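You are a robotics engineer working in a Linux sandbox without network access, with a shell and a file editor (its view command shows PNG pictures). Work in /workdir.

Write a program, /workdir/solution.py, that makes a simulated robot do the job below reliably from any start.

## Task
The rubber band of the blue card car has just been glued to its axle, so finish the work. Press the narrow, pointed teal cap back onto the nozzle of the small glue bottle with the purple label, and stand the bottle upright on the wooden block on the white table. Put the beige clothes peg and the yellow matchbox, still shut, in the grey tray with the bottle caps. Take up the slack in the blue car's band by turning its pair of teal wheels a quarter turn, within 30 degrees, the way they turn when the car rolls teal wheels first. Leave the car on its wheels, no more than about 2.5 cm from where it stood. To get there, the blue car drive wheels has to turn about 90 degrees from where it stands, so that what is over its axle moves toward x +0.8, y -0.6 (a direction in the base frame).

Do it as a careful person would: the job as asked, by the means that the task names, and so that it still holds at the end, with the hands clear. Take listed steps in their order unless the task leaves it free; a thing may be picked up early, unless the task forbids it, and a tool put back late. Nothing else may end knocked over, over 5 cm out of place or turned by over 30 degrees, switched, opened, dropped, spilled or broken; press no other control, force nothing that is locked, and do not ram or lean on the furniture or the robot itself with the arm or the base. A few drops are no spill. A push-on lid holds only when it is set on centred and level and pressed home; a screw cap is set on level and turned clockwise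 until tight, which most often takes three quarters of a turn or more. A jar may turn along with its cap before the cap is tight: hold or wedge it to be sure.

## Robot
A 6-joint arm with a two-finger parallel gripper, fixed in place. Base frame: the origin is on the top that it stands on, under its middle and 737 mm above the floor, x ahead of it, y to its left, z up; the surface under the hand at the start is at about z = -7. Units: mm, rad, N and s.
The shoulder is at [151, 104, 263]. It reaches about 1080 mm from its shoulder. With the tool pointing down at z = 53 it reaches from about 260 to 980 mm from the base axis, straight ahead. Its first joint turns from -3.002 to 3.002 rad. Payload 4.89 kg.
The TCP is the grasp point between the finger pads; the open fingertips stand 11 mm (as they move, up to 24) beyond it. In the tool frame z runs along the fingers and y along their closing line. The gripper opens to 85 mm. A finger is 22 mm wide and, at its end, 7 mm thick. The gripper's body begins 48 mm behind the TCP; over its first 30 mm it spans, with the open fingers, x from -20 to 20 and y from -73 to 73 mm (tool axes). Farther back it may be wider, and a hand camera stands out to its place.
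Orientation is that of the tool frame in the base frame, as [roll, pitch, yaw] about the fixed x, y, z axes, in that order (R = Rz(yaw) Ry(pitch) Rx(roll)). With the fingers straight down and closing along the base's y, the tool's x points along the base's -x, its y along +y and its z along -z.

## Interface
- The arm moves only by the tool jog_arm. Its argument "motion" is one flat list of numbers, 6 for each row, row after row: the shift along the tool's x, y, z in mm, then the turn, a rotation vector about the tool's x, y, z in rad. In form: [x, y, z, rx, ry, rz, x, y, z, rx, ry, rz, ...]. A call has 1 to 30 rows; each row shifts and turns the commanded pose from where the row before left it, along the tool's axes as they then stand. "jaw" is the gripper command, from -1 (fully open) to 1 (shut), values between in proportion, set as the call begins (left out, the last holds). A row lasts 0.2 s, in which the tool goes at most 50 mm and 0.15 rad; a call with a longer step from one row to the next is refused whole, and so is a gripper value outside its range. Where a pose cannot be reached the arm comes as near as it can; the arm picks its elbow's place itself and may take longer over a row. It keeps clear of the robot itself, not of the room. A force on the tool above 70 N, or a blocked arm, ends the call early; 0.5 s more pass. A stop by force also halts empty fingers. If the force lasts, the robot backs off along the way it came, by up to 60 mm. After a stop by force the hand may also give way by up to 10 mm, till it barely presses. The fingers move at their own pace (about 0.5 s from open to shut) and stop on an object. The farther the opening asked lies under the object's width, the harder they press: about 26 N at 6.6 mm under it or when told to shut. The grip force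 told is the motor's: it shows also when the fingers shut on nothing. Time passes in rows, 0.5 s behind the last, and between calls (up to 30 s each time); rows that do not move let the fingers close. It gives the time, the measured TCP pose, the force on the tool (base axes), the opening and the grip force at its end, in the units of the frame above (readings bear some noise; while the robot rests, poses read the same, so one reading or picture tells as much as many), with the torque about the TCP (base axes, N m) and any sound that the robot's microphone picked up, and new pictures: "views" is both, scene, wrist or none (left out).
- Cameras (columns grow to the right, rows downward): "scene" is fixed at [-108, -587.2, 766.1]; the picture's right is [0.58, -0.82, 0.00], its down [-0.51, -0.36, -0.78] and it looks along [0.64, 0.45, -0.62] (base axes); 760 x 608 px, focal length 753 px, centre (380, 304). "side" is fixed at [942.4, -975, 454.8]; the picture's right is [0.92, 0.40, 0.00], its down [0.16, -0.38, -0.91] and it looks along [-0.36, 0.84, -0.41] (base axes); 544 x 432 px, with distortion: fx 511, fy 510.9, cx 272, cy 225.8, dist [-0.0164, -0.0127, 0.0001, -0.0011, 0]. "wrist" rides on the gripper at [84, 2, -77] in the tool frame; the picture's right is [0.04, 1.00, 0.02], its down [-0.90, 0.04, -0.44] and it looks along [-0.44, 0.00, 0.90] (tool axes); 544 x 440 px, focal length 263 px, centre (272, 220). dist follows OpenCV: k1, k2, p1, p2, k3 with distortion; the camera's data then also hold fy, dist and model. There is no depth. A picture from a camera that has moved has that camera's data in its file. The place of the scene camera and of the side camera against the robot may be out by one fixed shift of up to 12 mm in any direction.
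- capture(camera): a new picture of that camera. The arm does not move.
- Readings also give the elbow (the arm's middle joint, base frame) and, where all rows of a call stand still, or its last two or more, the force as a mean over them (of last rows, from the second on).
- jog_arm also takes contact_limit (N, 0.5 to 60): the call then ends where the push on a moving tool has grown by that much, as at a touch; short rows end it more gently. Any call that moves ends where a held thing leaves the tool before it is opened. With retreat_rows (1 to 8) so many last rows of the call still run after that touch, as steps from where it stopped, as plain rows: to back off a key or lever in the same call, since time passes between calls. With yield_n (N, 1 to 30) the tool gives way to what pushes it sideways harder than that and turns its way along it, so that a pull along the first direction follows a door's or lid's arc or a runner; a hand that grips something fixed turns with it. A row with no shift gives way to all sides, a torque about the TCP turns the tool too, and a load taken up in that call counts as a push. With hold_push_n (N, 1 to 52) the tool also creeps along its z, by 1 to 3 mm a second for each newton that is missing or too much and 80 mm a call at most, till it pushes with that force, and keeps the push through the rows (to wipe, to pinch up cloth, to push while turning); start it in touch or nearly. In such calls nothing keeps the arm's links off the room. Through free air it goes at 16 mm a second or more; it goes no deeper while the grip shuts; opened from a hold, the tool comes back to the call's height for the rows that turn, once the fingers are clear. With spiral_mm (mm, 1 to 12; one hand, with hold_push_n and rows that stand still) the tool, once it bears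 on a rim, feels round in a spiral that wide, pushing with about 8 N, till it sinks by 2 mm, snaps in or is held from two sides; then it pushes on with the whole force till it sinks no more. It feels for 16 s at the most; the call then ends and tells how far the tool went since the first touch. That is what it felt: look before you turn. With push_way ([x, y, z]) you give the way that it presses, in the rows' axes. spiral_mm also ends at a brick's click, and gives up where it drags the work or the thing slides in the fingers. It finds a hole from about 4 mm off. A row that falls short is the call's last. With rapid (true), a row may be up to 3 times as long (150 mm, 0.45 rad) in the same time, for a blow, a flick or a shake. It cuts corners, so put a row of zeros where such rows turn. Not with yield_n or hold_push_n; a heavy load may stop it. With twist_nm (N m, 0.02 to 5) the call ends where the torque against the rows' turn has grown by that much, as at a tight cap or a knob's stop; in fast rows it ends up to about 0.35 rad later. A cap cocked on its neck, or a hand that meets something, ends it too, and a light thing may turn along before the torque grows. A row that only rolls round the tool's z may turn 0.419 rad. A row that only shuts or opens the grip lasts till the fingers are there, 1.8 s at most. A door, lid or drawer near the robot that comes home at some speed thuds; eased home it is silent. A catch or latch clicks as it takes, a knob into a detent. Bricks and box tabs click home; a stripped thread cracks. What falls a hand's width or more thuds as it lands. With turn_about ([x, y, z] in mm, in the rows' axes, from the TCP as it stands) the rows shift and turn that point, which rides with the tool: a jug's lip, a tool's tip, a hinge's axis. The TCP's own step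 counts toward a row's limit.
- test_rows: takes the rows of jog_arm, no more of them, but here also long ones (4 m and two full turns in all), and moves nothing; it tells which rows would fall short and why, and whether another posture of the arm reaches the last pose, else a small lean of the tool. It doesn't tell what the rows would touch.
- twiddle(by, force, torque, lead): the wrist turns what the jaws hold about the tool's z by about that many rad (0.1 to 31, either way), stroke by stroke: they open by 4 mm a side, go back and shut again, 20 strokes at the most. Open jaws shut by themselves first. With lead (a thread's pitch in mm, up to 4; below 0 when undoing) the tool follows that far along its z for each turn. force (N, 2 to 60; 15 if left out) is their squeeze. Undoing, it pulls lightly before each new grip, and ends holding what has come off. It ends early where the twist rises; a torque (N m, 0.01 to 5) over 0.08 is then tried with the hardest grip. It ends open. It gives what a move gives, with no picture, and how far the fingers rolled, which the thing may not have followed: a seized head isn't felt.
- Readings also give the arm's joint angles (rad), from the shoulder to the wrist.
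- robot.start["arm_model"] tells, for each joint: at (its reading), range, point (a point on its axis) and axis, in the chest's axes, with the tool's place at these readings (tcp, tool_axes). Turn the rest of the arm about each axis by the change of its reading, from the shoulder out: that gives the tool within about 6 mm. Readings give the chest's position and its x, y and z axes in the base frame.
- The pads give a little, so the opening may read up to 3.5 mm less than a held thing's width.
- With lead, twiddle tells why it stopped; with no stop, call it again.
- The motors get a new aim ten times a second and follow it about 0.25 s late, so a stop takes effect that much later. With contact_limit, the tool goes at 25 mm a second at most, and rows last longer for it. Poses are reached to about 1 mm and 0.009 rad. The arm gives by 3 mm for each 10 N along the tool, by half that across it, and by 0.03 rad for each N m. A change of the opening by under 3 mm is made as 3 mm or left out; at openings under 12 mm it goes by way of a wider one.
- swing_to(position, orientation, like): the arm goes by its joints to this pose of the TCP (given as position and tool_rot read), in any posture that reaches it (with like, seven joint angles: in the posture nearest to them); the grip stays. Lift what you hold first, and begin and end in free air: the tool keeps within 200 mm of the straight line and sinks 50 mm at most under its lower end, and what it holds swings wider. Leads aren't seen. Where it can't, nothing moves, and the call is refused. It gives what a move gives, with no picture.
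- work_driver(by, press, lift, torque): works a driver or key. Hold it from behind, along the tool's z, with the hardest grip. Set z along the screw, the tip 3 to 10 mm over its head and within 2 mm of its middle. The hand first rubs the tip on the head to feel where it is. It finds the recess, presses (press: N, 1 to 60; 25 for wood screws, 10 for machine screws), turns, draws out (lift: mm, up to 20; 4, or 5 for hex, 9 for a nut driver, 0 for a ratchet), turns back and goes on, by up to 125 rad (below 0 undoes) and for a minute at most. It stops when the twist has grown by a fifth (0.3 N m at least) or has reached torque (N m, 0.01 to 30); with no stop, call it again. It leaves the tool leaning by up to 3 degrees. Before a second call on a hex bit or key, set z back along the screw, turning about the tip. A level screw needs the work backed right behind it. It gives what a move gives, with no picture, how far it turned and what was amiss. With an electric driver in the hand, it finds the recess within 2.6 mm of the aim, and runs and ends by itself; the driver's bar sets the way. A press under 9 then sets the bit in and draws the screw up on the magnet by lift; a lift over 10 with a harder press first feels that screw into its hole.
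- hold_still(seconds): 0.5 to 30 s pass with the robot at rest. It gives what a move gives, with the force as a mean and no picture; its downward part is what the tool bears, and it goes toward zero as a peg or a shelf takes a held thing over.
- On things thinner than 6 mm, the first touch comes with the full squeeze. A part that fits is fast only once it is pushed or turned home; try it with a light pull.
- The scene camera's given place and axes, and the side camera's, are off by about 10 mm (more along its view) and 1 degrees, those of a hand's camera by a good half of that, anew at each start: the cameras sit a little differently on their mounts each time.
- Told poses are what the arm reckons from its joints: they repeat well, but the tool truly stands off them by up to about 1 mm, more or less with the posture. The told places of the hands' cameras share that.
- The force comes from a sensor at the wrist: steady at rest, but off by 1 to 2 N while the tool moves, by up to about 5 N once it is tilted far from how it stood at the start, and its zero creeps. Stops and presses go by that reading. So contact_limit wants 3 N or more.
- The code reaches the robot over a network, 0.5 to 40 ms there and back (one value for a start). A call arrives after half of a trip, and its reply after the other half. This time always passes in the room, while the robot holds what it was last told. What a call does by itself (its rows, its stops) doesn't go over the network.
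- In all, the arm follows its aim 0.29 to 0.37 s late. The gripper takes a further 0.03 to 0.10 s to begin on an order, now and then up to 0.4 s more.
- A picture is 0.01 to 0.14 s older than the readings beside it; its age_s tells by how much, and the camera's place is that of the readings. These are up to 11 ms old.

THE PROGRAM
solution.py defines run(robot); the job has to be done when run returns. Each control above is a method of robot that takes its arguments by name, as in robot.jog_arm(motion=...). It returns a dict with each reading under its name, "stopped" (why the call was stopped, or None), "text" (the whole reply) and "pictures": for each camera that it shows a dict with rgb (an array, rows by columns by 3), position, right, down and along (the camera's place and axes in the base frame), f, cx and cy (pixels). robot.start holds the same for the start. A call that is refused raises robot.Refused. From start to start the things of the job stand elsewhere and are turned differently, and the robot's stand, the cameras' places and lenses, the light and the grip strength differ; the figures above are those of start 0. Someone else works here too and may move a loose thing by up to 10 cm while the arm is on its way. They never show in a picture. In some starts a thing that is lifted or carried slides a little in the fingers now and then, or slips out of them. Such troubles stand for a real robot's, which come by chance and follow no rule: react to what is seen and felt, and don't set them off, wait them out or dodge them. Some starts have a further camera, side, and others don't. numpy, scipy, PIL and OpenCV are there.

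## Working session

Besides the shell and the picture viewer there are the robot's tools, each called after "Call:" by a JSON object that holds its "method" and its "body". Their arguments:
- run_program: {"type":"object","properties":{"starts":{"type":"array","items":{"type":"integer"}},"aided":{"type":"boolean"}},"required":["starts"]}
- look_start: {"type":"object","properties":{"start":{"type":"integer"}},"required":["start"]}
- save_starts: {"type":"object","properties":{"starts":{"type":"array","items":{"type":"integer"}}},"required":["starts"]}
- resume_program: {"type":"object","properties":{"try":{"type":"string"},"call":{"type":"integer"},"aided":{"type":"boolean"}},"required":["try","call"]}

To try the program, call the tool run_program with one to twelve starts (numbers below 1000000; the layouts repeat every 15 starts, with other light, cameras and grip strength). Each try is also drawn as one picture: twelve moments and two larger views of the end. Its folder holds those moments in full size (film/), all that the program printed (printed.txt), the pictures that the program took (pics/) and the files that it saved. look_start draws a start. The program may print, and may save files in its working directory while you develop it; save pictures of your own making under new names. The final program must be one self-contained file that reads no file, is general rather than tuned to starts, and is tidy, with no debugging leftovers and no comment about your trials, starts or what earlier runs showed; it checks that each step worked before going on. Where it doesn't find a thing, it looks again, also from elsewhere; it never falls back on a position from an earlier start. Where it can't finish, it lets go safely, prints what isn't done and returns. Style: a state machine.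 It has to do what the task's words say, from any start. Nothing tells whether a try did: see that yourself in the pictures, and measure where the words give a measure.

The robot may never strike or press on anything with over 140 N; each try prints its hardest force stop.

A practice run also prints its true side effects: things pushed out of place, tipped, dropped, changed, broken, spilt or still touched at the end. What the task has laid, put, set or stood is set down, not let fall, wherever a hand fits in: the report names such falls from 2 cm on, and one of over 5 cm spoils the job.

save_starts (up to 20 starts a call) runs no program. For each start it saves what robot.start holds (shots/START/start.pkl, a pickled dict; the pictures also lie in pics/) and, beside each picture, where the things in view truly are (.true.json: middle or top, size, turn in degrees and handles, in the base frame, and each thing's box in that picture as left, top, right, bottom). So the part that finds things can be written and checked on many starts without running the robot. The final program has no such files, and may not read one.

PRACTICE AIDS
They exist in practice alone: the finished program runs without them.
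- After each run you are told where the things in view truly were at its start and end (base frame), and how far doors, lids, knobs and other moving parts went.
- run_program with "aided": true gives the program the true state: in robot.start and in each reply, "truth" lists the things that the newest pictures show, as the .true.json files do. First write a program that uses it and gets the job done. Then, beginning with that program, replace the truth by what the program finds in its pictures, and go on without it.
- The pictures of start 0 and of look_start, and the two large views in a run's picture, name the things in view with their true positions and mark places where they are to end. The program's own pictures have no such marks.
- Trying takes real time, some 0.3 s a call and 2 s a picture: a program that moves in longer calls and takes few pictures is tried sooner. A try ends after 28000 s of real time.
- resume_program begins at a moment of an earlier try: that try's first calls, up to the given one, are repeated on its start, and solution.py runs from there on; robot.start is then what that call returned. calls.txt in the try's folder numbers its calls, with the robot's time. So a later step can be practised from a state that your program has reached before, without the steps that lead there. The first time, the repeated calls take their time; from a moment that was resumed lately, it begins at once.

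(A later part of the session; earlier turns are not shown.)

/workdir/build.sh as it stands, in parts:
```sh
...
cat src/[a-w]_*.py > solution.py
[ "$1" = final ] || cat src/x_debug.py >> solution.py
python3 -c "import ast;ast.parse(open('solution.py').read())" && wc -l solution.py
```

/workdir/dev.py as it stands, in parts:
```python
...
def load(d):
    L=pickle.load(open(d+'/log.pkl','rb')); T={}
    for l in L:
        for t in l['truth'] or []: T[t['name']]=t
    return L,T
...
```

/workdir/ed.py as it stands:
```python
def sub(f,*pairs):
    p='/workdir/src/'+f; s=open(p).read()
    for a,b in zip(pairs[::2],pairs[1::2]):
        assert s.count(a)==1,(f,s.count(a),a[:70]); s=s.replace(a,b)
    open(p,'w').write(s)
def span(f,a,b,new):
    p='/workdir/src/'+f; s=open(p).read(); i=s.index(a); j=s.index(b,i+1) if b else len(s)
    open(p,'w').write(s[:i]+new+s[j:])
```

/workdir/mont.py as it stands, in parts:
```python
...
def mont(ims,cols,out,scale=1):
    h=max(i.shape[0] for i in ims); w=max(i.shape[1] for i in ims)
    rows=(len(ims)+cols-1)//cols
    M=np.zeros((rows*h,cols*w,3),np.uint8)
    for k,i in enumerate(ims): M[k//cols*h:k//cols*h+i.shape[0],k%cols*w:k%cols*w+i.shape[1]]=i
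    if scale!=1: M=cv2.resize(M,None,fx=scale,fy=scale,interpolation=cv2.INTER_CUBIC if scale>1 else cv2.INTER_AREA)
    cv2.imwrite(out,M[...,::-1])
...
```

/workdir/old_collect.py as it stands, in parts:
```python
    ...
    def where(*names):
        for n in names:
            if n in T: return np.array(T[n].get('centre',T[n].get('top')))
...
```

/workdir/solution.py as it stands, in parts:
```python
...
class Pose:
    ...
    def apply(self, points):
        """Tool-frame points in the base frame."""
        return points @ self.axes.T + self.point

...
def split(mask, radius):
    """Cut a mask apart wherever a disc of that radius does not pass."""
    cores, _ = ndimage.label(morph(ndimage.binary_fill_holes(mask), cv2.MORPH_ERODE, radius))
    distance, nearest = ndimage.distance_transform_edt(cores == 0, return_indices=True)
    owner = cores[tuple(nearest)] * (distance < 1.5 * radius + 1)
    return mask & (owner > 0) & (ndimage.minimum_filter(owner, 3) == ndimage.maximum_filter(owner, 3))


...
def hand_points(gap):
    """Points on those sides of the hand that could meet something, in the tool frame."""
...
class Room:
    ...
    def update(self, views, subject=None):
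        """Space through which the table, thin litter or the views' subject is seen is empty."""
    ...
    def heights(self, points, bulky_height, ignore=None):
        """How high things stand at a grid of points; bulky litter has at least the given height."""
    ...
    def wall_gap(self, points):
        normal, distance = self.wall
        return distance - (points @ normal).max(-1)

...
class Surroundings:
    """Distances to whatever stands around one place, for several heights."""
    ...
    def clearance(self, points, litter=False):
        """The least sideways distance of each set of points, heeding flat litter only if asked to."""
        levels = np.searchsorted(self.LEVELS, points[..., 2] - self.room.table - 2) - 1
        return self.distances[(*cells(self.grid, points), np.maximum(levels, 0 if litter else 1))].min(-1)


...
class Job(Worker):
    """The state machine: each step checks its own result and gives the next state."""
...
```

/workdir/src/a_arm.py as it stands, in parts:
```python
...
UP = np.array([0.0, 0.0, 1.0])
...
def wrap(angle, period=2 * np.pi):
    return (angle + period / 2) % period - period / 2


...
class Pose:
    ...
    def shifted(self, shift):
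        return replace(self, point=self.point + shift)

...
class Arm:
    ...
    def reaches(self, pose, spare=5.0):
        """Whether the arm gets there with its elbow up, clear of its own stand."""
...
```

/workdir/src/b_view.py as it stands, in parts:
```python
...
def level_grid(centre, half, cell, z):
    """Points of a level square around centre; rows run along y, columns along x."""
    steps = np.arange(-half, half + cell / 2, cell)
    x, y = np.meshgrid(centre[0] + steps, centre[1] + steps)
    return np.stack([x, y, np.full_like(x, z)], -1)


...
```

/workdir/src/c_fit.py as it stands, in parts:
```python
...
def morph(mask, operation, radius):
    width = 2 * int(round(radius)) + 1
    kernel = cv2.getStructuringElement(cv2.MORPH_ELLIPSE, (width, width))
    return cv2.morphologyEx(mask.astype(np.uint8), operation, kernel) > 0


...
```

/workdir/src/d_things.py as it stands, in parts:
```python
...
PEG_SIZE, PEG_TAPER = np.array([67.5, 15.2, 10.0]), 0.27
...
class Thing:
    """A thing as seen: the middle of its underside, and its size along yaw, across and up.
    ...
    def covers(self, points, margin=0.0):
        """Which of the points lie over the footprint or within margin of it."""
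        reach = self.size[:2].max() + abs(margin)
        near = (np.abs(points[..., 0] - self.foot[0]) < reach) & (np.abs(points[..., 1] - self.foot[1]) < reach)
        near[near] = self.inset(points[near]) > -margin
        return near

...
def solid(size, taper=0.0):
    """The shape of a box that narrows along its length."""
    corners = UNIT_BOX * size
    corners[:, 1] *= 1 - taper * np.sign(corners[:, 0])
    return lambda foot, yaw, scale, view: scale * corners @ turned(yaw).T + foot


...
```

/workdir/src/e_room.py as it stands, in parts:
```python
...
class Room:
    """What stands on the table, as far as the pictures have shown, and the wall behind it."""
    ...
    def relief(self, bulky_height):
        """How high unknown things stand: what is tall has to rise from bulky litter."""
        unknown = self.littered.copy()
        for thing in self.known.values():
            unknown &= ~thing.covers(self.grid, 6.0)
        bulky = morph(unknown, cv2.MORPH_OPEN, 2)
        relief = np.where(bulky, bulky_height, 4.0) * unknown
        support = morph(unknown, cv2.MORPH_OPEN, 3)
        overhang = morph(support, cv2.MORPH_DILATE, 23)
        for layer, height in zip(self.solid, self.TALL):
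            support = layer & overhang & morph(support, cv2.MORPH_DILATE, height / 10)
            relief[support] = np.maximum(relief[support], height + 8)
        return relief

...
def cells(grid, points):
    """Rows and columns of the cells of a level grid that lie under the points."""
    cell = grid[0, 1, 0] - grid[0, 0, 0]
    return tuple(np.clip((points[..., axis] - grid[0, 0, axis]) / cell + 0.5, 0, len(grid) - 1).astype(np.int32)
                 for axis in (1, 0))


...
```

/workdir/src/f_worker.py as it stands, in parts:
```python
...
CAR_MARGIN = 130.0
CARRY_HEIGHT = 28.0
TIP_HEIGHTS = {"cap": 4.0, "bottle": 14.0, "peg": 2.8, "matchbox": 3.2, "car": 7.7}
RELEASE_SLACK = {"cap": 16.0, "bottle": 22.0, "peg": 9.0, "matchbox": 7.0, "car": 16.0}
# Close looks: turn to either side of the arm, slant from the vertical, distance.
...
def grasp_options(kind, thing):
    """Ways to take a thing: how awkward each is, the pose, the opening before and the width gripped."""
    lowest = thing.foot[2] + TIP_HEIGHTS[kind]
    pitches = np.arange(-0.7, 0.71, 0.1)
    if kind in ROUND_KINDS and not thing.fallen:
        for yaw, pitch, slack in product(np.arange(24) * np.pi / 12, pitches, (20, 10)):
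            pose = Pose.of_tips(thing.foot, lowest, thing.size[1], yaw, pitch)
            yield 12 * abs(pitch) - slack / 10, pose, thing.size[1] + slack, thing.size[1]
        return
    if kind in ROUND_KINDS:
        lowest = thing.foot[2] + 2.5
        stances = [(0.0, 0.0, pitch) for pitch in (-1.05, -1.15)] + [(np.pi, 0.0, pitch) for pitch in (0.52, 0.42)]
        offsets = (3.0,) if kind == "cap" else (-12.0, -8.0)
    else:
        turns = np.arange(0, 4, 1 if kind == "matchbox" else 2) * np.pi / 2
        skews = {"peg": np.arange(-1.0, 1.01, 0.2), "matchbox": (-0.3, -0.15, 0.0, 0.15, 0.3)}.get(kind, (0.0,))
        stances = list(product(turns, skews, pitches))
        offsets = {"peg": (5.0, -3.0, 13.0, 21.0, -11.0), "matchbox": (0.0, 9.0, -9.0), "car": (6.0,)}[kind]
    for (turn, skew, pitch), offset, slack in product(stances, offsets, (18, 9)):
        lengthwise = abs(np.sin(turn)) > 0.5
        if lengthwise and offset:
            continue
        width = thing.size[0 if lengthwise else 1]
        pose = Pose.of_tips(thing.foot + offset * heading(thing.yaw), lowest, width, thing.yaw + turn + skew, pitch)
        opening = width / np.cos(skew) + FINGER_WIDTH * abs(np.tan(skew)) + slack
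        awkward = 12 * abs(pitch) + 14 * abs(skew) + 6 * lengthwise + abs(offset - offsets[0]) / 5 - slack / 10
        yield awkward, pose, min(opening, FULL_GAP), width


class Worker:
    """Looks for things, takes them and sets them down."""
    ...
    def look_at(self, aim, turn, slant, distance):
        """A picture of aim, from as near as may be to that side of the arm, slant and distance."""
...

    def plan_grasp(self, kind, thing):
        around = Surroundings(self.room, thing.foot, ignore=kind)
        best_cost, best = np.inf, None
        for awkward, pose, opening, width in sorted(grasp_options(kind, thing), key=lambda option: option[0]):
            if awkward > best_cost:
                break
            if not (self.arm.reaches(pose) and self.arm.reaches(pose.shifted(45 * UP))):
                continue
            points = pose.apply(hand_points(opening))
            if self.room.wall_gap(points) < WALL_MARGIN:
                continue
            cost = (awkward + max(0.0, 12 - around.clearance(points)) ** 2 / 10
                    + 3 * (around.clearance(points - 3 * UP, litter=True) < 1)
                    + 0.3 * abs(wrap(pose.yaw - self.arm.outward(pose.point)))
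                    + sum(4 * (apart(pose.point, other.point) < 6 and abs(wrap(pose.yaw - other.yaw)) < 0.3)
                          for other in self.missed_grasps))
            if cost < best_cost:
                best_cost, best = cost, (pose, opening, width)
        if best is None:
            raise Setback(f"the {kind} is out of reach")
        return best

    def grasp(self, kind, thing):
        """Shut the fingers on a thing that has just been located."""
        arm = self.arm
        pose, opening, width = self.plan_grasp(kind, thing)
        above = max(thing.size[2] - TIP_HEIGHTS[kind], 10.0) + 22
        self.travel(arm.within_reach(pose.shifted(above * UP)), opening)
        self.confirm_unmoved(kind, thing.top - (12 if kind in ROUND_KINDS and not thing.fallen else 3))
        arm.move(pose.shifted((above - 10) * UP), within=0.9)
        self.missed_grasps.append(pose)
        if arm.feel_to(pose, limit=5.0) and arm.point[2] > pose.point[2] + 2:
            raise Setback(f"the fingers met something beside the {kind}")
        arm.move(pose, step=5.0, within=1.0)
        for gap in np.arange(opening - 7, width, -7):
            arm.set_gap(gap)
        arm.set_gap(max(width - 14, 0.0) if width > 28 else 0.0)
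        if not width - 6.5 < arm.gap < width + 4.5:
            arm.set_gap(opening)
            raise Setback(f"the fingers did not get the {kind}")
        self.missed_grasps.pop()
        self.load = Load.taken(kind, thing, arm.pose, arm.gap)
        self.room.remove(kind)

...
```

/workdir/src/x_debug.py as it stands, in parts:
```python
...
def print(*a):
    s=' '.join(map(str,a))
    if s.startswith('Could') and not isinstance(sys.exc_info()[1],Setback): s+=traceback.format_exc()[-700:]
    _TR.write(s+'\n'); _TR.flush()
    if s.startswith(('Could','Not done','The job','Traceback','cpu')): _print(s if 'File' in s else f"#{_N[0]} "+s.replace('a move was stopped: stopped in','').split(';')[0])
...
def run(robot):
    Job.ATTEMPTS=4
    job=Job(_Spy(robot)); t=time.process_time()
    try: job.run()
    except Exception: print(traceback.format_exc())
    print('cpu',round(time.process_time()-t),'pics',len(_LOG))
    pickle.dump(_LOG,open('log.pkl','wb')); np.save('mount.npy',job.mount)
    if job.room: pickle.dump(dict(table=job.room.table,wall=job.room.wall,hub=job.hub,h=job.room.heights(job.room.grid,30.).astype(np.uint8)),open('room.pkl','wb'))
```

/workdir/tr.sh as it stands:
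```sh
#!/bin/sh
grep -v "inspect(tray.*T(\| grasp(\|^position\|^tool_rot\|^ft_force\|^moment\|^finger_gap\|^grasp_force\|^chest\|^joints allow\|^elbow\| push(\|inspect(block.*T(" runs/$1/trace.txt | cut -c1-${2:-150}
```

View /workdir/runs/017_start219/film.png

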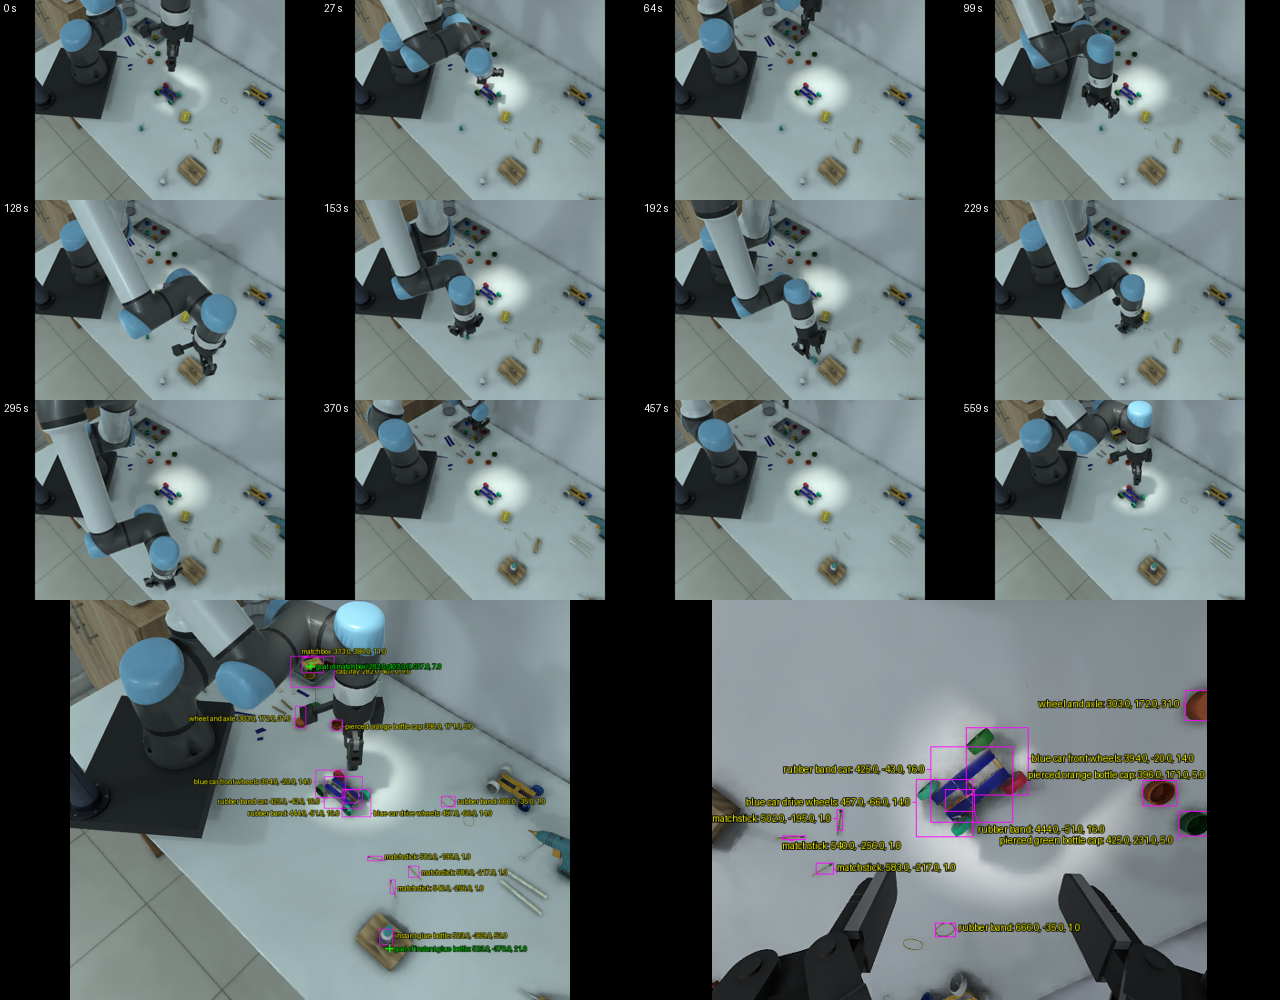

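```bash
cd /workdir && grep -A18 "^#13[6-7] " runs/017_start210/jogs.txt | cut -c1-150 | head -20; cat mont.py; python3 mont.py runs/017_start210 34,35,36,39,40,43 3
```

```text
#136 t278.6 p[887.1,-299.5,176.5] r[-3.137,0.19,1.791] F[0.2,0.5,-0.1] M[-0.03,0.03,-0.01] g84.9 0.2  
#137 t280.0 p[920.8,-347.0,176.9] r[-3.136,0.203,1.691] F[0.31,0.0,0.11] M[0.01,0.02,-0.01] g84.9 0.1  
#139 t284.2 p[900.7,-389.9,175.0] r[-3.14,0.201,-2.793] F[0.18,0.58,0.6] M[-0.1,-0.03,-0.04] g84.9 0.0  
#141 t288.1 p[919.0,-377.8,53.8] r[3.141,0.4,2.74] F[1.4,1.7,0.6] M[-0.22,0.19,-0.12] g69.9 0.1  
#143 t289.2 p[919.8,-378.3,44.5] r[3.141,0.4,2.742] F[0.6,1.8,0.4] M[-0.23,0.07,-0.11] g69.9 0.0  
#144 t290.8 p[920.3,-377.4,22.0] r[3.141,0.4,2.742] F[0.9,1.6,0.4] M[-0.22,0.11,-0.12] g69.9 0.1  
#145 t291.8 p[918.8,-377.8,22.0] r[3.141,0.4,2.742] F[0.6,1.3,0.2] M[-0.19,0.07,-0.1] g69.9 0.0  
#146 t293.0 p[918.8,-377.8,22.0] r[3.141,0.4,2.742] F[0.61,1.53,0.3] M[-0.2,0.09,-0.11] g62.7 0.0  
#147 t294.2 p[918.8,-377.8,22.0] r[3.141,0.4,2.742] F[0.63,1.53,0.3] M[-0.22,0.09,-0.1] g56.1 0.0  
#148 t295.4 p[918.8,-377.8,22.0] r[3.141,0.4,2.742] F[0.67,1.52,0.28] M[-0.23,0.08,-0.11] g48.9 0.2  
#149 t296.6 p[918.8,-377.8,22.0] r[3.141,0.4,2.742] F[0.69,1.51,0.3] M[-0.22,0.08,-0.1] g42.0 0.8  
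#150 t297.9 p[918.9,-377.7,22.4] r[3.141,0.4,2.742] F[0.71,1.73,0.52] M[-0.24,0.1,-0.12] g35.1 0.1  
#151 t299.1 p[918.9,-377.7,22.3] r[3.141,0.4,2.742] F[0.83,1.39,0.37] M[-0.17,0.08,-0.09] g27.9 0.5  
#152 t300.1 p[919.1,-377.8,22.6] r[3.14,0.4,2.742] F[0.53,1.74,0.81] M[-0.19,0.02,-0.09] g21.3 0.1  
#153 t301.3 p[919.3,-378.1,22.1] r[3.14,0.4,2.742] F[0.49,1.52,0.98] M[-0.2,0.09,-0.11] g0.0 72.2  
#154 t302.9 p[919.3,-378.1,22.2] r[3.14,0.4,2.742] F[0.64,1.49,0.34] M[-0.18,0.09,-0.11] g70.5 0.0  
#155 t305.7 p[918.9,-377.7,123.5] r[3.14,0.4,2.742] F[0.7,1.6,-0.4] M[-0.22,0.05,-0.12] g70.8 0.1  
#156 t312.5 p[494.5,296.2,126.9] r[-3.136,0.089,-1.983] F[0.0,-0.4,0.9] M[0.04,-0.01,0.0] g85.2 0.2  
#157 t314.5 p[431.9,395.9,178.9] r[3.142,0.049,-1.754] F[0.0,-0.2,0.5] M[0.02,-0.01,-0.02] g85.2 0.0  
#159 t317.5 p[423.2,393.7,181.8] r[-3.138,0.044,-2.742] F[-0.1,0.1,0.6] M[0.0,-0.02,-0.02] g85.2 0.1  
import sys,pickle,cv2,numpy as np
def mont(ims,cols,out,scale=1):
    h=max(i.shape[0] for i in ims); w=max(i.shape[1] for i in ims)
    rows=(len(ims)+cols-1)//cols
    M=np.zeros((rows*h,cols*w,3),np.uint8)
    for k,i in enumerate(ims): M[k//cols*h:k//cols*h+i.shape[0],k%cols*w:k%cols*w+i.shape[1]]=i
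    if scale!=1: M=cv2.resize(M,None,fx=scale,fy=scale,interpolation=cv2.INTER_CUBIC if scale>1 else cv2.INTER_AREA)
    cv2.imwrite(out,M[...,::-1])
if __name__=='__main__':
    L=pickle.load(open(sys.argv[1]+'/log.pkl','rb'))
    idx=[int(x) for x in sys.argv[2].split(',')]
    ims=[]
    for i in idx:
        im=L[i]['pic']['rgb'].copy(); cv2.putText(im,f"{i} {L[i]['tag']}",(5,15),0,0.5,(255,0,0),1); ims.append(im)
    mont(ims,int(sys.argv[3]),'v/m.png',float(sys.argv[4]) if len(sys.argv)>4 else 1)
```

View /workdir/v/m.png

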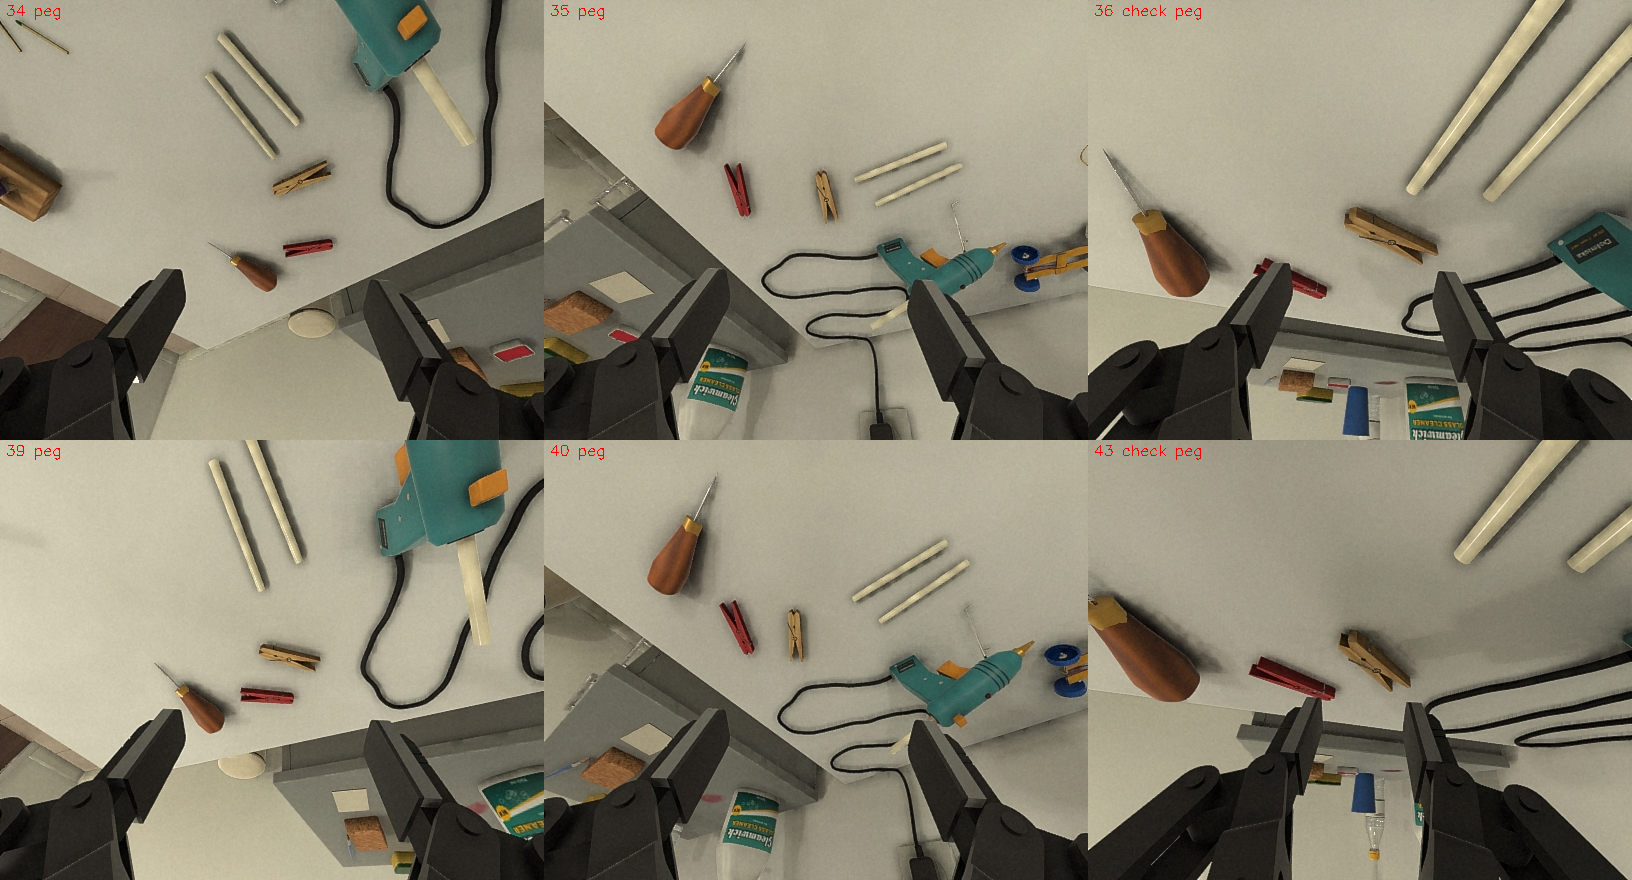

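```bash
cd /workdir && cat dev.py | head -40; cat > t_plan.py <<'EOF'
import sys,pickle,numpy as np
src=''.join(open(f'/workdir/src/{n}').read() for n in ['a_arm.py','b_view.py','c_fit.py','d_things.py','e_room.py','f_worker.py','g_job.py'])
exec(src)
np.set_printoptions(precision=1,suppress=True)
class R: start=pickle.load(open('shots/0/start.pkl','rb'))
def setup(run):
    d=pickle.load(open(f'runs/{run}/room.pkl','rb'))
    w=Worker(R); w.room=Room(d['hub'],d['table']); w.room.wall=d['wall']; w.hub=d['hub']
    return w,d
if __name__=='__main__':
    w,d=setup(sys.argv[1]); x,y,yaw=map(float,sys.argv[2:5])
    th=Thing(np.array([x,y,d['table']]),np.radians(yaw),PEG_SIZE*0.955,0.955,0,taper=PEG_TAPER)
    n=0
    for awk,pose,op,wd in sorted(grasp_options('peg',th),key=lambda o:o[0]):
        if w.arm.reaches(pose) and w.arm.reaches(pose.shifted(45*UP)):
            print(round(awk,1),pose.point,round(np.degrees(wrap(pose.yaw))),round(pose.pitch,2),round(op)); n+=1
            if n>14: break
    cv2.imwrite('v/h.png',cv2.resize((d['h'].astype(int)*3).clip(0,255).astype(np.uint8)[::-1],None,fx=2,fy=2,interpolation=0))
EOF
python3 t_plan.py 017_start210 945.4 -369.7 -146
```

```text
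import pickle,glob,sys,time
src=''.join(open(f).read() for f in sorted(glob.glob('/workdir/src/[a-w]_*.py')))
exec(compile(src,'all','exec'))
from mont import mont
np.set_printoptions(precision=2,suppress=True,linewidth=160)
def load(d):
    L=pickle.load(open(d+'/log.pkl','rb')); T={}
    for l in L:
        for t in l['truth'] or []: T[t['name']]=t
    return L,T
def mk(l,mount=np.zeros(6)): return View(l['pic'],(l['p'],l['R'],l['gap']) if l['cam']=='wrist' else None,mount)
1.8 [ 935.4 -376.5   22.1] 34 0.3 33
1.8 [ 935.4 -376.5   22.1] -146 -0.3 33
2.7 [ 935.4 -376.5   22.1] 34 0.3 24
2.7 [ 935.4 -376.5   22.1] -146 -0.3 24
3.0 [ 933.5 -377.7   22.3] 34 0.4 33
3.0 [ 933.5 -377.7   22.3] -146 -0.4 33
3.4 [ 936.8 -374.3   21.6] 23 0.2 37
3.4 [ 942.  -372.    22.1] 34 0.3 33
3.4 [ 928.7 -380.9   22.1] 34 0.3 33
3.4 [ 936.8 -374.3   21.6] -157 -0.2 37
3.4 [ 942.  -372.    22.1] -146 -0.3 33
3.4 [ 928.7 -380.9   22.1] -146 -0.3 33
3.8 [ 924.  -384.1   21.6] 34 0.2 33
3.8 [ 924.  -384.1   21.6] -146 -0.2 33
3.9 [ 933.5 -377.7   22.3] 34 0.4 24
```

View /workdir/v/h.png

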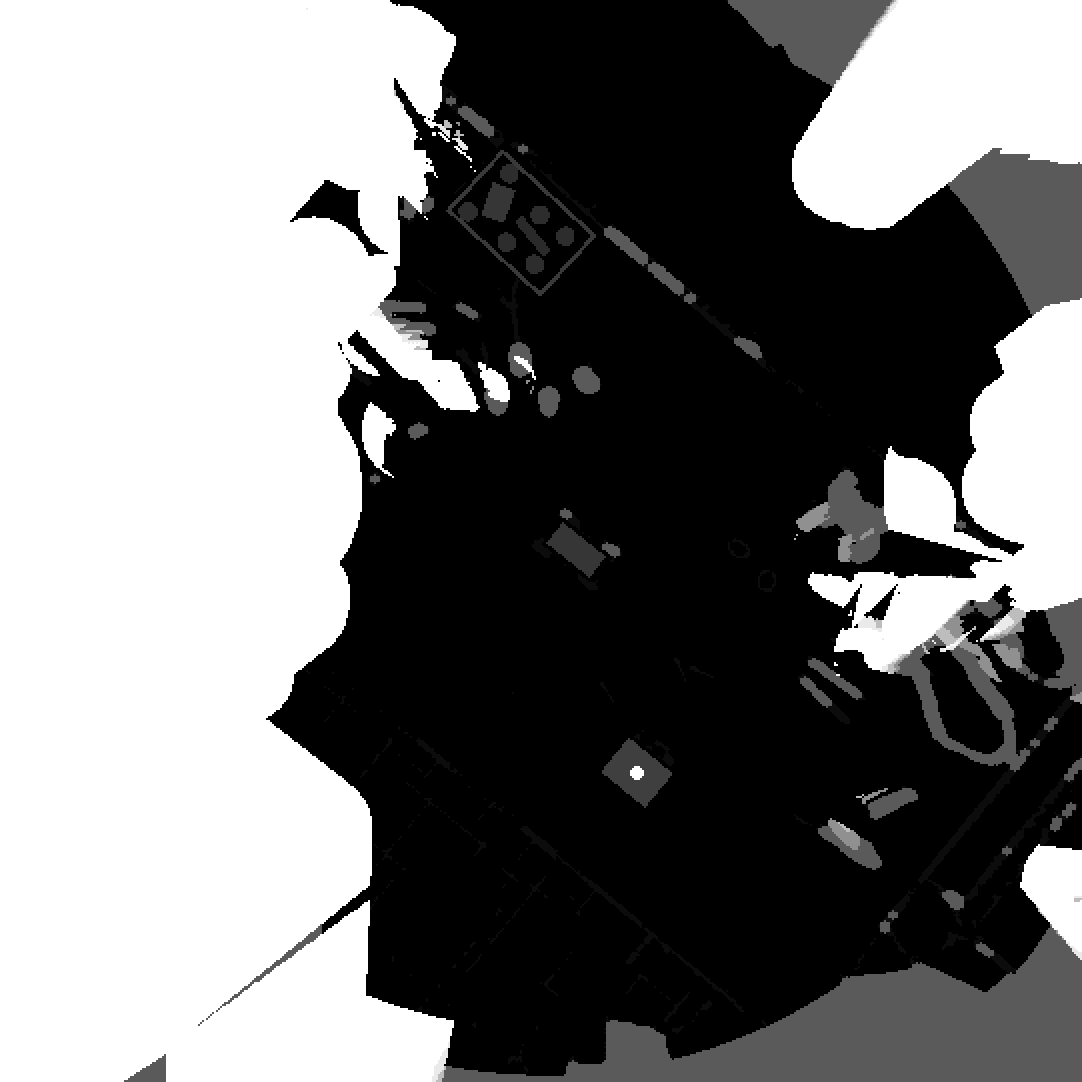

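Call:
{"method": "save_starts", "body": {"starts": [210]}}

```text
shots/210: start.pkl, pics/000_scene.true.json, pics/000_wrist.true.json, pics/000_side.true.json
```

```bash
cd /workdir && cat > replay.py <<'EOF'
import sys,pickle,re,ast,os,numpy as np
class Stop(BaseException): pass
class Fake:
    class Refused(Exception): pass
    def __init__(s,run):
        s.L=pickle.load(open(f'runs/{run}/log.pkl','rb')); s.i=0; s.j=0; s.n=0
        p=f'runs/{run}/start.pkl'
        s.start=pickle.load(open(p if os.path.exists(p) else f"shots/{run.split('start')[1]}/start.pkl",'rb'))
        s.J=[]
        for l in open(f'runs/{run}/jogs.txt'):
            m=re.match(r"#(\d+) t(\S+) p(\S+) r(\S+) F(\S+) M(\S+) g(\S+) (\S+) (\[.*?\])? ?(.*)",l.rstrip('\n'))
            e=ast.literal_eval
            s.J.append(dict(t=e(m[2]),position=e(m[3]),tool_rot=e(m[4]),ft_force=e(m[5]),moment=e(m[6]),finger_gap=e(m[7]),grasp_force=e(m[8]),text='\n'.join(e(m[9])) if m[9] else '',stopped=m[10].strip() or None))
    def capture(s,camera):
        s.i+=1; s.n+=1
        if s.i>len(s.L): raise Stop
        return {'pictures':{camera:s.L[s.i-1]['pic']}}
    def jog_arm(s,**k):
        s.j+=1; s.n+=1
        if s.j>len(s.J): raise Stop
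        return s.J[s.j-1]
def code(run):
    g={}; exec(compile(open(f'runs/{run}/solution.py').read().split('# ======== dev only')[0],'sol','exec'),g); return g
EOF
cat > /tmp/r.py <<'EOF'
import sys; sys.path.insert(0,'/workdir')
from replay import *
run='017_start210'
globals().update({k:v for k,v in code(run).items() if k not in('run','__name__')})
np.set_printoptions(precision=1,suppress=True)
orig=Worker.plan_grasp
def pg(self,kind,thing):
    if kind=='peg':
        around=Surroundings(self.room,thing.foot,ignore=kind)
        h=self.room.heights(around.grid,30.,kind)
        cv2.imwrite('v/h.png',cv2.resize((h*1.6).clip(0,255).astype(np.uint8)[::-1],None,fx=1.5,fy=1.5,interpolation=0))
        n=0
        for awk,pose,op,wd in sorted(grasp_options('peg',thing),key=lambda o:o[0]):
            if self.arm.reaches(pose) and self.arm.reaches(pose.shifted(45*UP)):
                pts=pose.apply(hand_points(op))
                print(round(awk,1),pose.point,round(np.degrees(wrap(pose.yaw))),round(pose.pitch,2),round(op),around.clearance(pts),self.room.wall_gap(pts)); n+=1
                if n>8: break
        print(orig(self,kind,thing))
        raise Stop
    return orig(self,kind,thing)
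Worker.plan_grasp=pg
try: Job(Fake(run)).run()
except Stop: pass
EOF
python3 /tmp/r.py
```

```text
1.8 [ 935.4 -376.5   22. ] 34 0.3 33 -6.5 316.3973620482252
1.8 [ 935.4 -376.5   22. ] -146 -0.3 33 -6.5 254.01361762945686
2.7 [ 935.4 -376.5   22. ] 34 0.3 24 -6.8938 316.3973620482252
2.7 [ 935.4 -376.5   22. ] -146 -0.3 24 -6.8938 254.01361762945686
3.0 [ 933.5 -377.8   22.3] 34 0.4 33 -3.5 322.0992799551418
3.0 [ 933.5 -377.8   22.3] -146 -0.4 33 -3.5 265.4227424437359
3.4 [ 942. -372.   22.] 34 0.3 33 -5.8938 308.69713223387225
3.4 [ 928.8 -381.    22. ] 34 0.3 33 -2.5 324.09759186257804
3.4 [ 942. -372.   22.] -146 -0.3 33 -5.8938 246.3133878151039
(Pose(point=array([ 919.4, -377.9,   22.3]), yaw=np.float64(5.882029637619164), pitch=np.float64(0.3999999999999997)), np.float64(70.11074130955795), np.float64(14.505912777091817))
```

View /workdir/v/h.png

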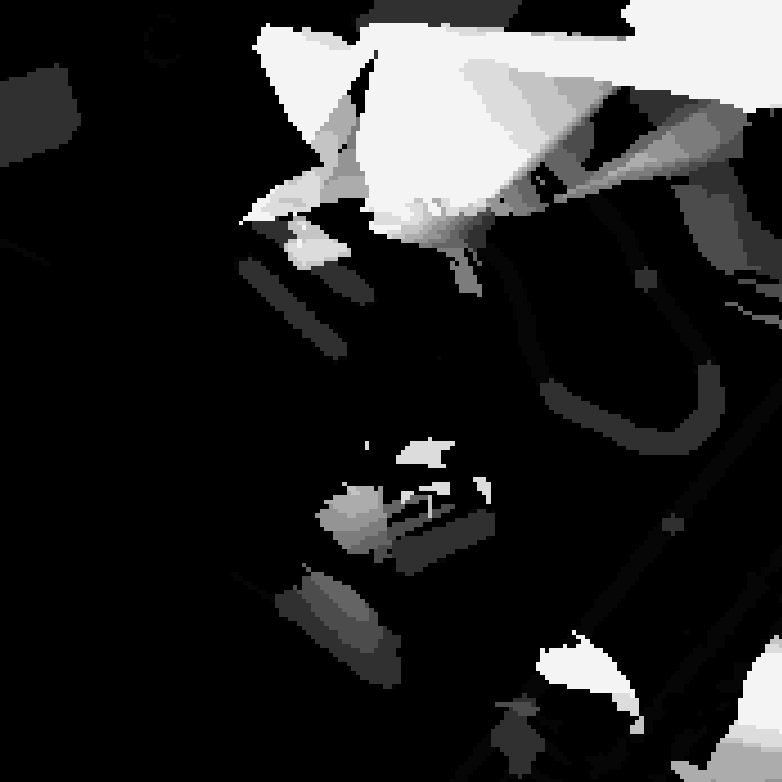

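Call:
{"method": "save_starts", "body": {"starts": [212,213,215,216,218,219,221]}}

```text
shots/212: start.pkl, pics/000_scene.true.json, pics/000_wrist.true.json, pics/000_side.true.json
shots/213: start.pkl, pics/000_scene.true.json, pics/000_wrist.true.json, pics/000_side.true.json
shots/215: start.pkl, pics/000_scene.true.json, pics/000_wrist.true.json, pics/000_side.true.json
shots/216: start.pkl, pics/000_scene.true.json, pics/000_wrist.true.json, pics/000_side.true.json
shots/218: start.pkl, pics/000_scene.true.json, pics/000_wrist.true.json, pics/000_side.true.json
shots/219: start.pkl, pics/000_scene.true.json, pics/000_wrist.true.json, pics/000_side.true.json
shots/221: start.pkl, pics/000_scene.true.json, pics/000_wrist.true.json, pics/000_side.true.json
```

```bash
cd /workdir && cat > /tmp/r2.py <<'EOF'
import sys,copy; sys.path.insert(0,'/workdir')
from replay import *
run=sys.argv[1]
globals().update({k:v for k,v in code(run).items() if k not in('run','__name__')})
orig=Worker.plan_grasp; out=[]
def pg(self,kind,thing):
    r=self.room
    d=lambda t:dict(t.__dict__)
    out.append(dict(kind=kind,thing=d(thing),table=r.table,centre=r.grid[270,270],littered=r.littered.copy(),solid=r.solid.copy(),known={k:d(t) for k,t in r.known.items()},wall=r.wall,hub=self.hub))
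    return orig(self,kind,thing)
Worker.plan_grasp=pg
try: Job(Fake(run)).run()
except Stop: pass
pickle.dump(out,open(f'runs/{run}/plans.pkl','wb')); print(run,[o['kind'] for o in out])
EOF
nproc; for s in 210 212 213 215 216 218 219 221; do OMP_NUM_THREADS=1 python3 /tmp/r2.py 017_start$s & done; wait
```

```text
2
The job is done.
017_start215 ['cap', 'bottle', 'peg', 'matchbox', 'car']
The job is done.
017_start212 ['cap', 'bottle', 'peg', 'matchbox', 'car']
The job is done.
017_start216 ['cap', 'bottle', 'peg', 'matchbox', 'car']
Could not set the cap on the nozzle: a move was stopped: stopped in row 7: the held thing left the tool; th
Could not set the cap on the nozzle: a move was stopped: stopped in row 9: the held thing left the tool; th
The job is done.
017_start219 ['cap', 'cap', 'cap', 'cap', 'bottle', 'peg', 'matchbox', 'car']
The job is done.
017_start213 ['cap', 'bottle', 'peg', 'peg', 'matchbox', 'car']
The job is done.
017_start218 ['cap', 'bottle', 'peg', 'matchbox', 'car']
Could not put the peg in the tray: the fingers did not get the peg
The job is done.
017_start210 ['cap', 'bottle', 'peg', 'peg', 'peg', 'matchbox', 'car']
Could not put the peg in the tray: a move was stopped: stopped in row 26: the held thing left the tool; t
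The job is done.
017_start221 ['cap', 'bottle', 'peg', 'peg', 'matchbox', 'car']
```

```bash
cd /workdir && cat > t_plan.py <<'EOF'
from dev import *
import dev
def rooms(run):
    class R: start=pickle.load(open('shots/0/start.pkl','rb'))
    for o in pickle.load(open(f'runs/{run}/plans.pkl','rb')):
        w=Worker(R); r=w.room=Room(o['centre'],o['table']); r.wall=o['wall']; w.hub=o['hub']; r.littered=o['littered']; r.solid=o['solid']; r.known={k:Thing(**t) for k,t in o['known'].items()}
        yield w,o['kind'],Thing(**o['thing'])
def relief2(self, bulky_height):
    unknown = self.littered.copy()
    for thing in self.known.values():
        unknown &= ~thing.covers(self.grid, 6.0)
    bulky = morph(unknown, cv2.MORPH_OPEN, 2)
    relief = np.where(bulky, bulky_height, 4.0) * unknown
    support = morph(unknown, cv2.MORPH_OPEN, 3)
    overhang = morph(support, cv2.MORPH_DILATE, 4)|morph(morph(unknown, cv2.MORPH_OPEN, 6), cv2.MORPH_DILATE, 25)
    for layer, height in zip(self.solid, self.TALL):
        support = layer & overhang & morph(support, cv2.MORPH_DILATE, height / 10)
        relief[support] = np.maximum(relief[support], height + 8)
    return relief
if __name__=='__main__':
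    ims=[]
    for s in (210,213,216,221):
        w,k,t=[x for x in rooms(f'017_start{s}') if x[1]=='peg'][0]
        g=level_grid(t.foot,330,1.7,0)
        ims.append([np.dstack([(f(w.room,30.)[cells(w.room.grid,g)]*1.6).clip(0,255).astype(np.uint8)[::-1]]*3) for f in (Room.relief,relief2)])
        for im in ims[-1]: cv2.circle(im,(194,194),4,(255,0,0))
    mont([i[0] for i in ims]+[i[1] for i in ims],4,'v/h.png')
EOF
python3 t_plan.py
```

```text
(no output)
```

View /workdir/v/h.png

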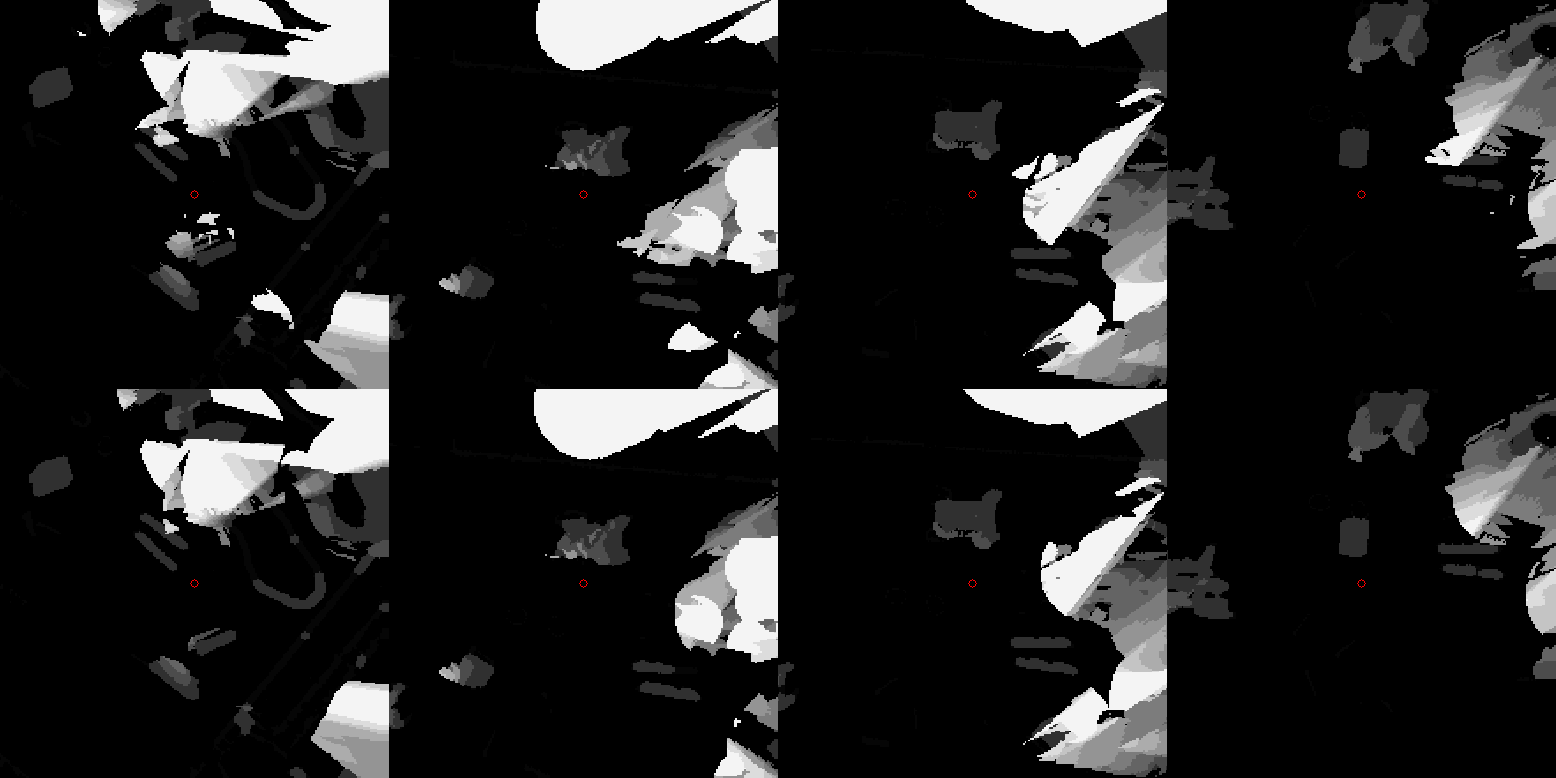

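```bash
cd /workdir && cat > /tmp/e.py <<'EOF'
import sys; sys.path.insert(0,'/workdir')
from ed import *
sub('e_room.py',
'''"""How high unknown things stand: what is tall has to rise from bulky litter."""''',
'''"""How high unknown things stand: what is tall rises from bulky litter, and only large things overhang."""''',
'''        overhang = morph(support, cv2.MORPH_DILATE, 23)
''','''        overhang = morph(support, cv2.MORPH_DILATE, 4) | morph(morph(unknown, cv2.MORPH_OPEN, 5), cv2.MORPH_DILATE, 25)
''')
sub('f_worker.py',
'''        awkward = 12 * abs(pitch) + 14 * abs(skew) + 6 * lengthwise + abs(offset - offsets[0]) / 5 - slack / 10
''','''        awkward = (12 * abs(pitch) + 10 * abs(skew) + 30 * skew ** 2 + 6 * lengthwise
                   + abs(offset - offsets[0]) / 5 - slack / 10)
''',
'''    def plan_grasp(self, kind, thing):
''','''    def plan_grasp(self, kind, thing):
        """The least awkward and least cramped grasp: its cost, pose, opening and width."""
''',
'''        return best

''','''        return best_cost, *best

''',
'''        pose, opening, width = self.plan_grasp(kind, thing)
''','''        cost, pose, opening, width = self.plan_grasp(kind, thing)
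        if cost > CRAMPED:
            views = [self.look_at(thing.foot + 50 * UP, turn, 0.2, 300) for turn in (-1.6, 0.0, 1.6)]
            self.room.update([view for view in views if view], thing)
            _, pose, opening, width = self.plan_grasp(kind, thing)
''',
'''CARRY_HEIGHT = 28.0
''','''CARRY_HEIGHT = 28.0
CRAMPED = 7.0
''')
sub('x_debug.py','''    pickle.dump(_LOG,open('log.pkl','wb'));''','''    pickle.dump(dict(robot.start),open('start.pkl','wb')); pickle.dump(_LOG,open('log.pkl','wb'));''')
EOF
python3 /tmp/e.py && python3 --version && cat > /tmp/p.py <<'EOF'
import sys; sys.path.insert(0,'/workdir')
from t_plan import *
for s in (210,212,213,215,216,218,219,221):
    for w,k,t in rooms(f'017_start{s}'):
        c,p,o,wd=w.plan_grasp(k,t)
        if c>0.5: print(s,k,round(c,1),p.point,'skew',round(wrap(p.yaw-t.yaw,np.pi),2),'pitch',round(p.pitch,2),round(o))
EOF
python3 /tmp/p.py; df -h /workdir | tail -1; du -sh runs
```

```text
Python 3.13.15
210 peg 12.8 [ 942.01 -372.     22.05] skew 0.0 pitch 0.3 33
210 peg 23.2 [ 963.06 -403.83   22.2 ] skew 0.0 pitch 0.5 23
210 peg 1.3 [ 796.5  -366.78   19.87] skew 0.0 pitch -0.0 33
213 peg 72.9 [1002.56  396.83   25.79] skew 1.0 pitch 0.6 81
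215 peg 1.3 [744.97  53.22  26.36] skew 0.0 pitch -0.0 33
219 cap 6.2 [ 446.37 -321.58   28.41] skew 0.0 pitch 0.42 33
/dev/vda        252G  4.7G   77G   6% /
3.0G	runs
```

```bash
cd /workdir && ./tr.sh 017_start213 170 | grep -A9 "stow(peg)" | head -14; grep -n "g8[01]\." runs/017_start213/jogs.txt | head -1; grep -A14 -m1 " g8[01]\." runs/017_start213/jogs.txt | cut -c1-120; python3 - <<'EOF'
import pickle
L=pickle.load(open('/workdir/runs/017_start213/log.pkl','rb'))
print([(i,l['tag']) for i,l in enumerate(L) if 'peg' in l['tag']])
EOF
```

```text
[200 #96] stow(peg)
  [211|32] spot_in_tray(L(matchbox g39.5)) -> ([314.  577.4   0.8], 1.29, -2.30)
  [268|34] spot_in_tray(L(matchbox g39.5)) -> ([316.4 578.    0.8], 1.29, 6.70)
  [286|36] inspect(peg, [1006.6  412.7   -3.2]) -> T([1008.3  408.2   -3.1] y-53 s1.011 m1.11 w15.4)
  [286|36] plan_grasp -> (P([1002.6  396.8   25.8] y4 p0.60), 80.69, 15.36)
  [307 #149] set_aside()
    [316|37] touch_down(P([816.6 394.3  25.7] y4 p0.61)) -> 0.61 at [816.7 394.   26.3] F[-0.5 -0.9  1.2] g15.7 
  [326|39] inspect(peg, [823.9 394.5  -2.6]) -> T([815.  393.8  -3.3] y5 s1.038 m0.85 w15.8)
  [326|39] plan_grasp -> (P([820.  394.2  23.6] y5 p-0.00), 33.78, 15.78)
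  [338|40] spot_in_tray(L(peg g16.3)) -> ([248.9 591.5   0.8], 2.73, 5.70)
--
[360 #175] stow(peg)
[367 #179] stow(matchbox)
  [373|45] spot_in_tray(L(matchbox g39.5)) -> ([318.4 573.8   0.8], 2.72, 5.50)
99:#135 t289.6 p[1002.6,396.8,57.0] r[3.14,0.597,-3.068] F[0.1,-0.5,0.5] M[0.1,0.06,0.05] g80.6 0.1  
#135 t289.6 p[1002.6,396.8,57.0] r[3.14,0.597,-3.068] F[0.1,-0.5,0.5] M[0.1,0.06,0.05] g80.6 0.1  
#137 t290.7 p[1003.0,396.8,48.4] r[3.14,0.597,-3.068] F[-1.1,-0.6,1.2] M[0.09,-0.02,0.05] g80.6 0.1  
#138 t292.4 p[1002.9,396.6,25.9] r[-3.137,0.602,-3.072] F[0.4,-0.7,1.1] M[0.12,0.14,0.08] g80.6 0.1  
#139 t293.5 p[1002.9,396.7,26.2] r[3.138,0.602,-3.069] F[0.1,-0.9,0.1] M[0.12,0.02,0.07] g80.6 0.0  
#140 t294.7 p[1002.8,396.8,26.0] r[3.138,0.602,-3.069] F[-0.28,-0.88,0.06] M[0.16,0.0,0.08] g73.9 0.0  
#141 t296.0 p[1002.6,397.0,26.8] r[3.135,0.602,-3.07] F[0.03,-0.76,1.73] M[0.27,0.01,0.09] g67.2 0.5  
#142 t297.2 p[1002.7,396.6,25.6] r[3.14,0.602,-3.068] F[-0.02,-0.85,1.36] M[0.15,0.04,0.07] g60.2 0.1  
#143 t298.5 p[1002.7,396.6,25.5] r[3.14,0.602,-3.068] F[-0.49,-0.75,0.85] M[0.15,0.04,0.07] g53.1 0.0  
#144 t299.8 p[1002.7,396.6,25.5] r[3.14,0.602,-3.068] F[-0.47,-0.64,0.63] M[0.1,0.02,0.05] g46.1 0.1  
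#145 t301.0 p[1003.2,396.9,26.6] r[-3.141,0.604,-3.068] F[-0.3,-0.59,2.03] M[0.09,0.0,0.05] g37.8 0.6  
#146 t302.3 p[1003.3,396.9,26.9] r[-3.142,0.606,-3.068] F[-0.85,-0.96,3.26] M[0.12,-0.08,0.05] g30.1 0.9  
#147 t304.2 p[1001.8,396.7,25.8] r[-3.142,0.606,-3.068] F[-0.94,-0.91,1.23] M[0.13,-0.1,0.06] g25.9 0.2  
#148 t305.5 p[1001.8,396.7,25.8] r[-3.142,0.606,-3.068] F[-0.94,-0.56,0.31] M[0.1,-0.07,0.03] g17.9 0.1  
#149 t306.8 p[1001.8,396.7,25.8] r[-3.142,0.606,-3.068] F[-0.89,-0.46,0.22] M[0.07,-0.05,0.02] g15.7 46.1  
#150 t311.1 p[817.1,395.4,52.7] r[-3.142,0.6,-3.068] F[0.0,-0.8,0.2] M[0.13,0.03,0.07] g15.7 45.6  
[(34, 'peg'), (35, 'peg'), (36, 'check peg'), (37, 'peg'), (38, 'peg'), (39, 'check peg')]
```

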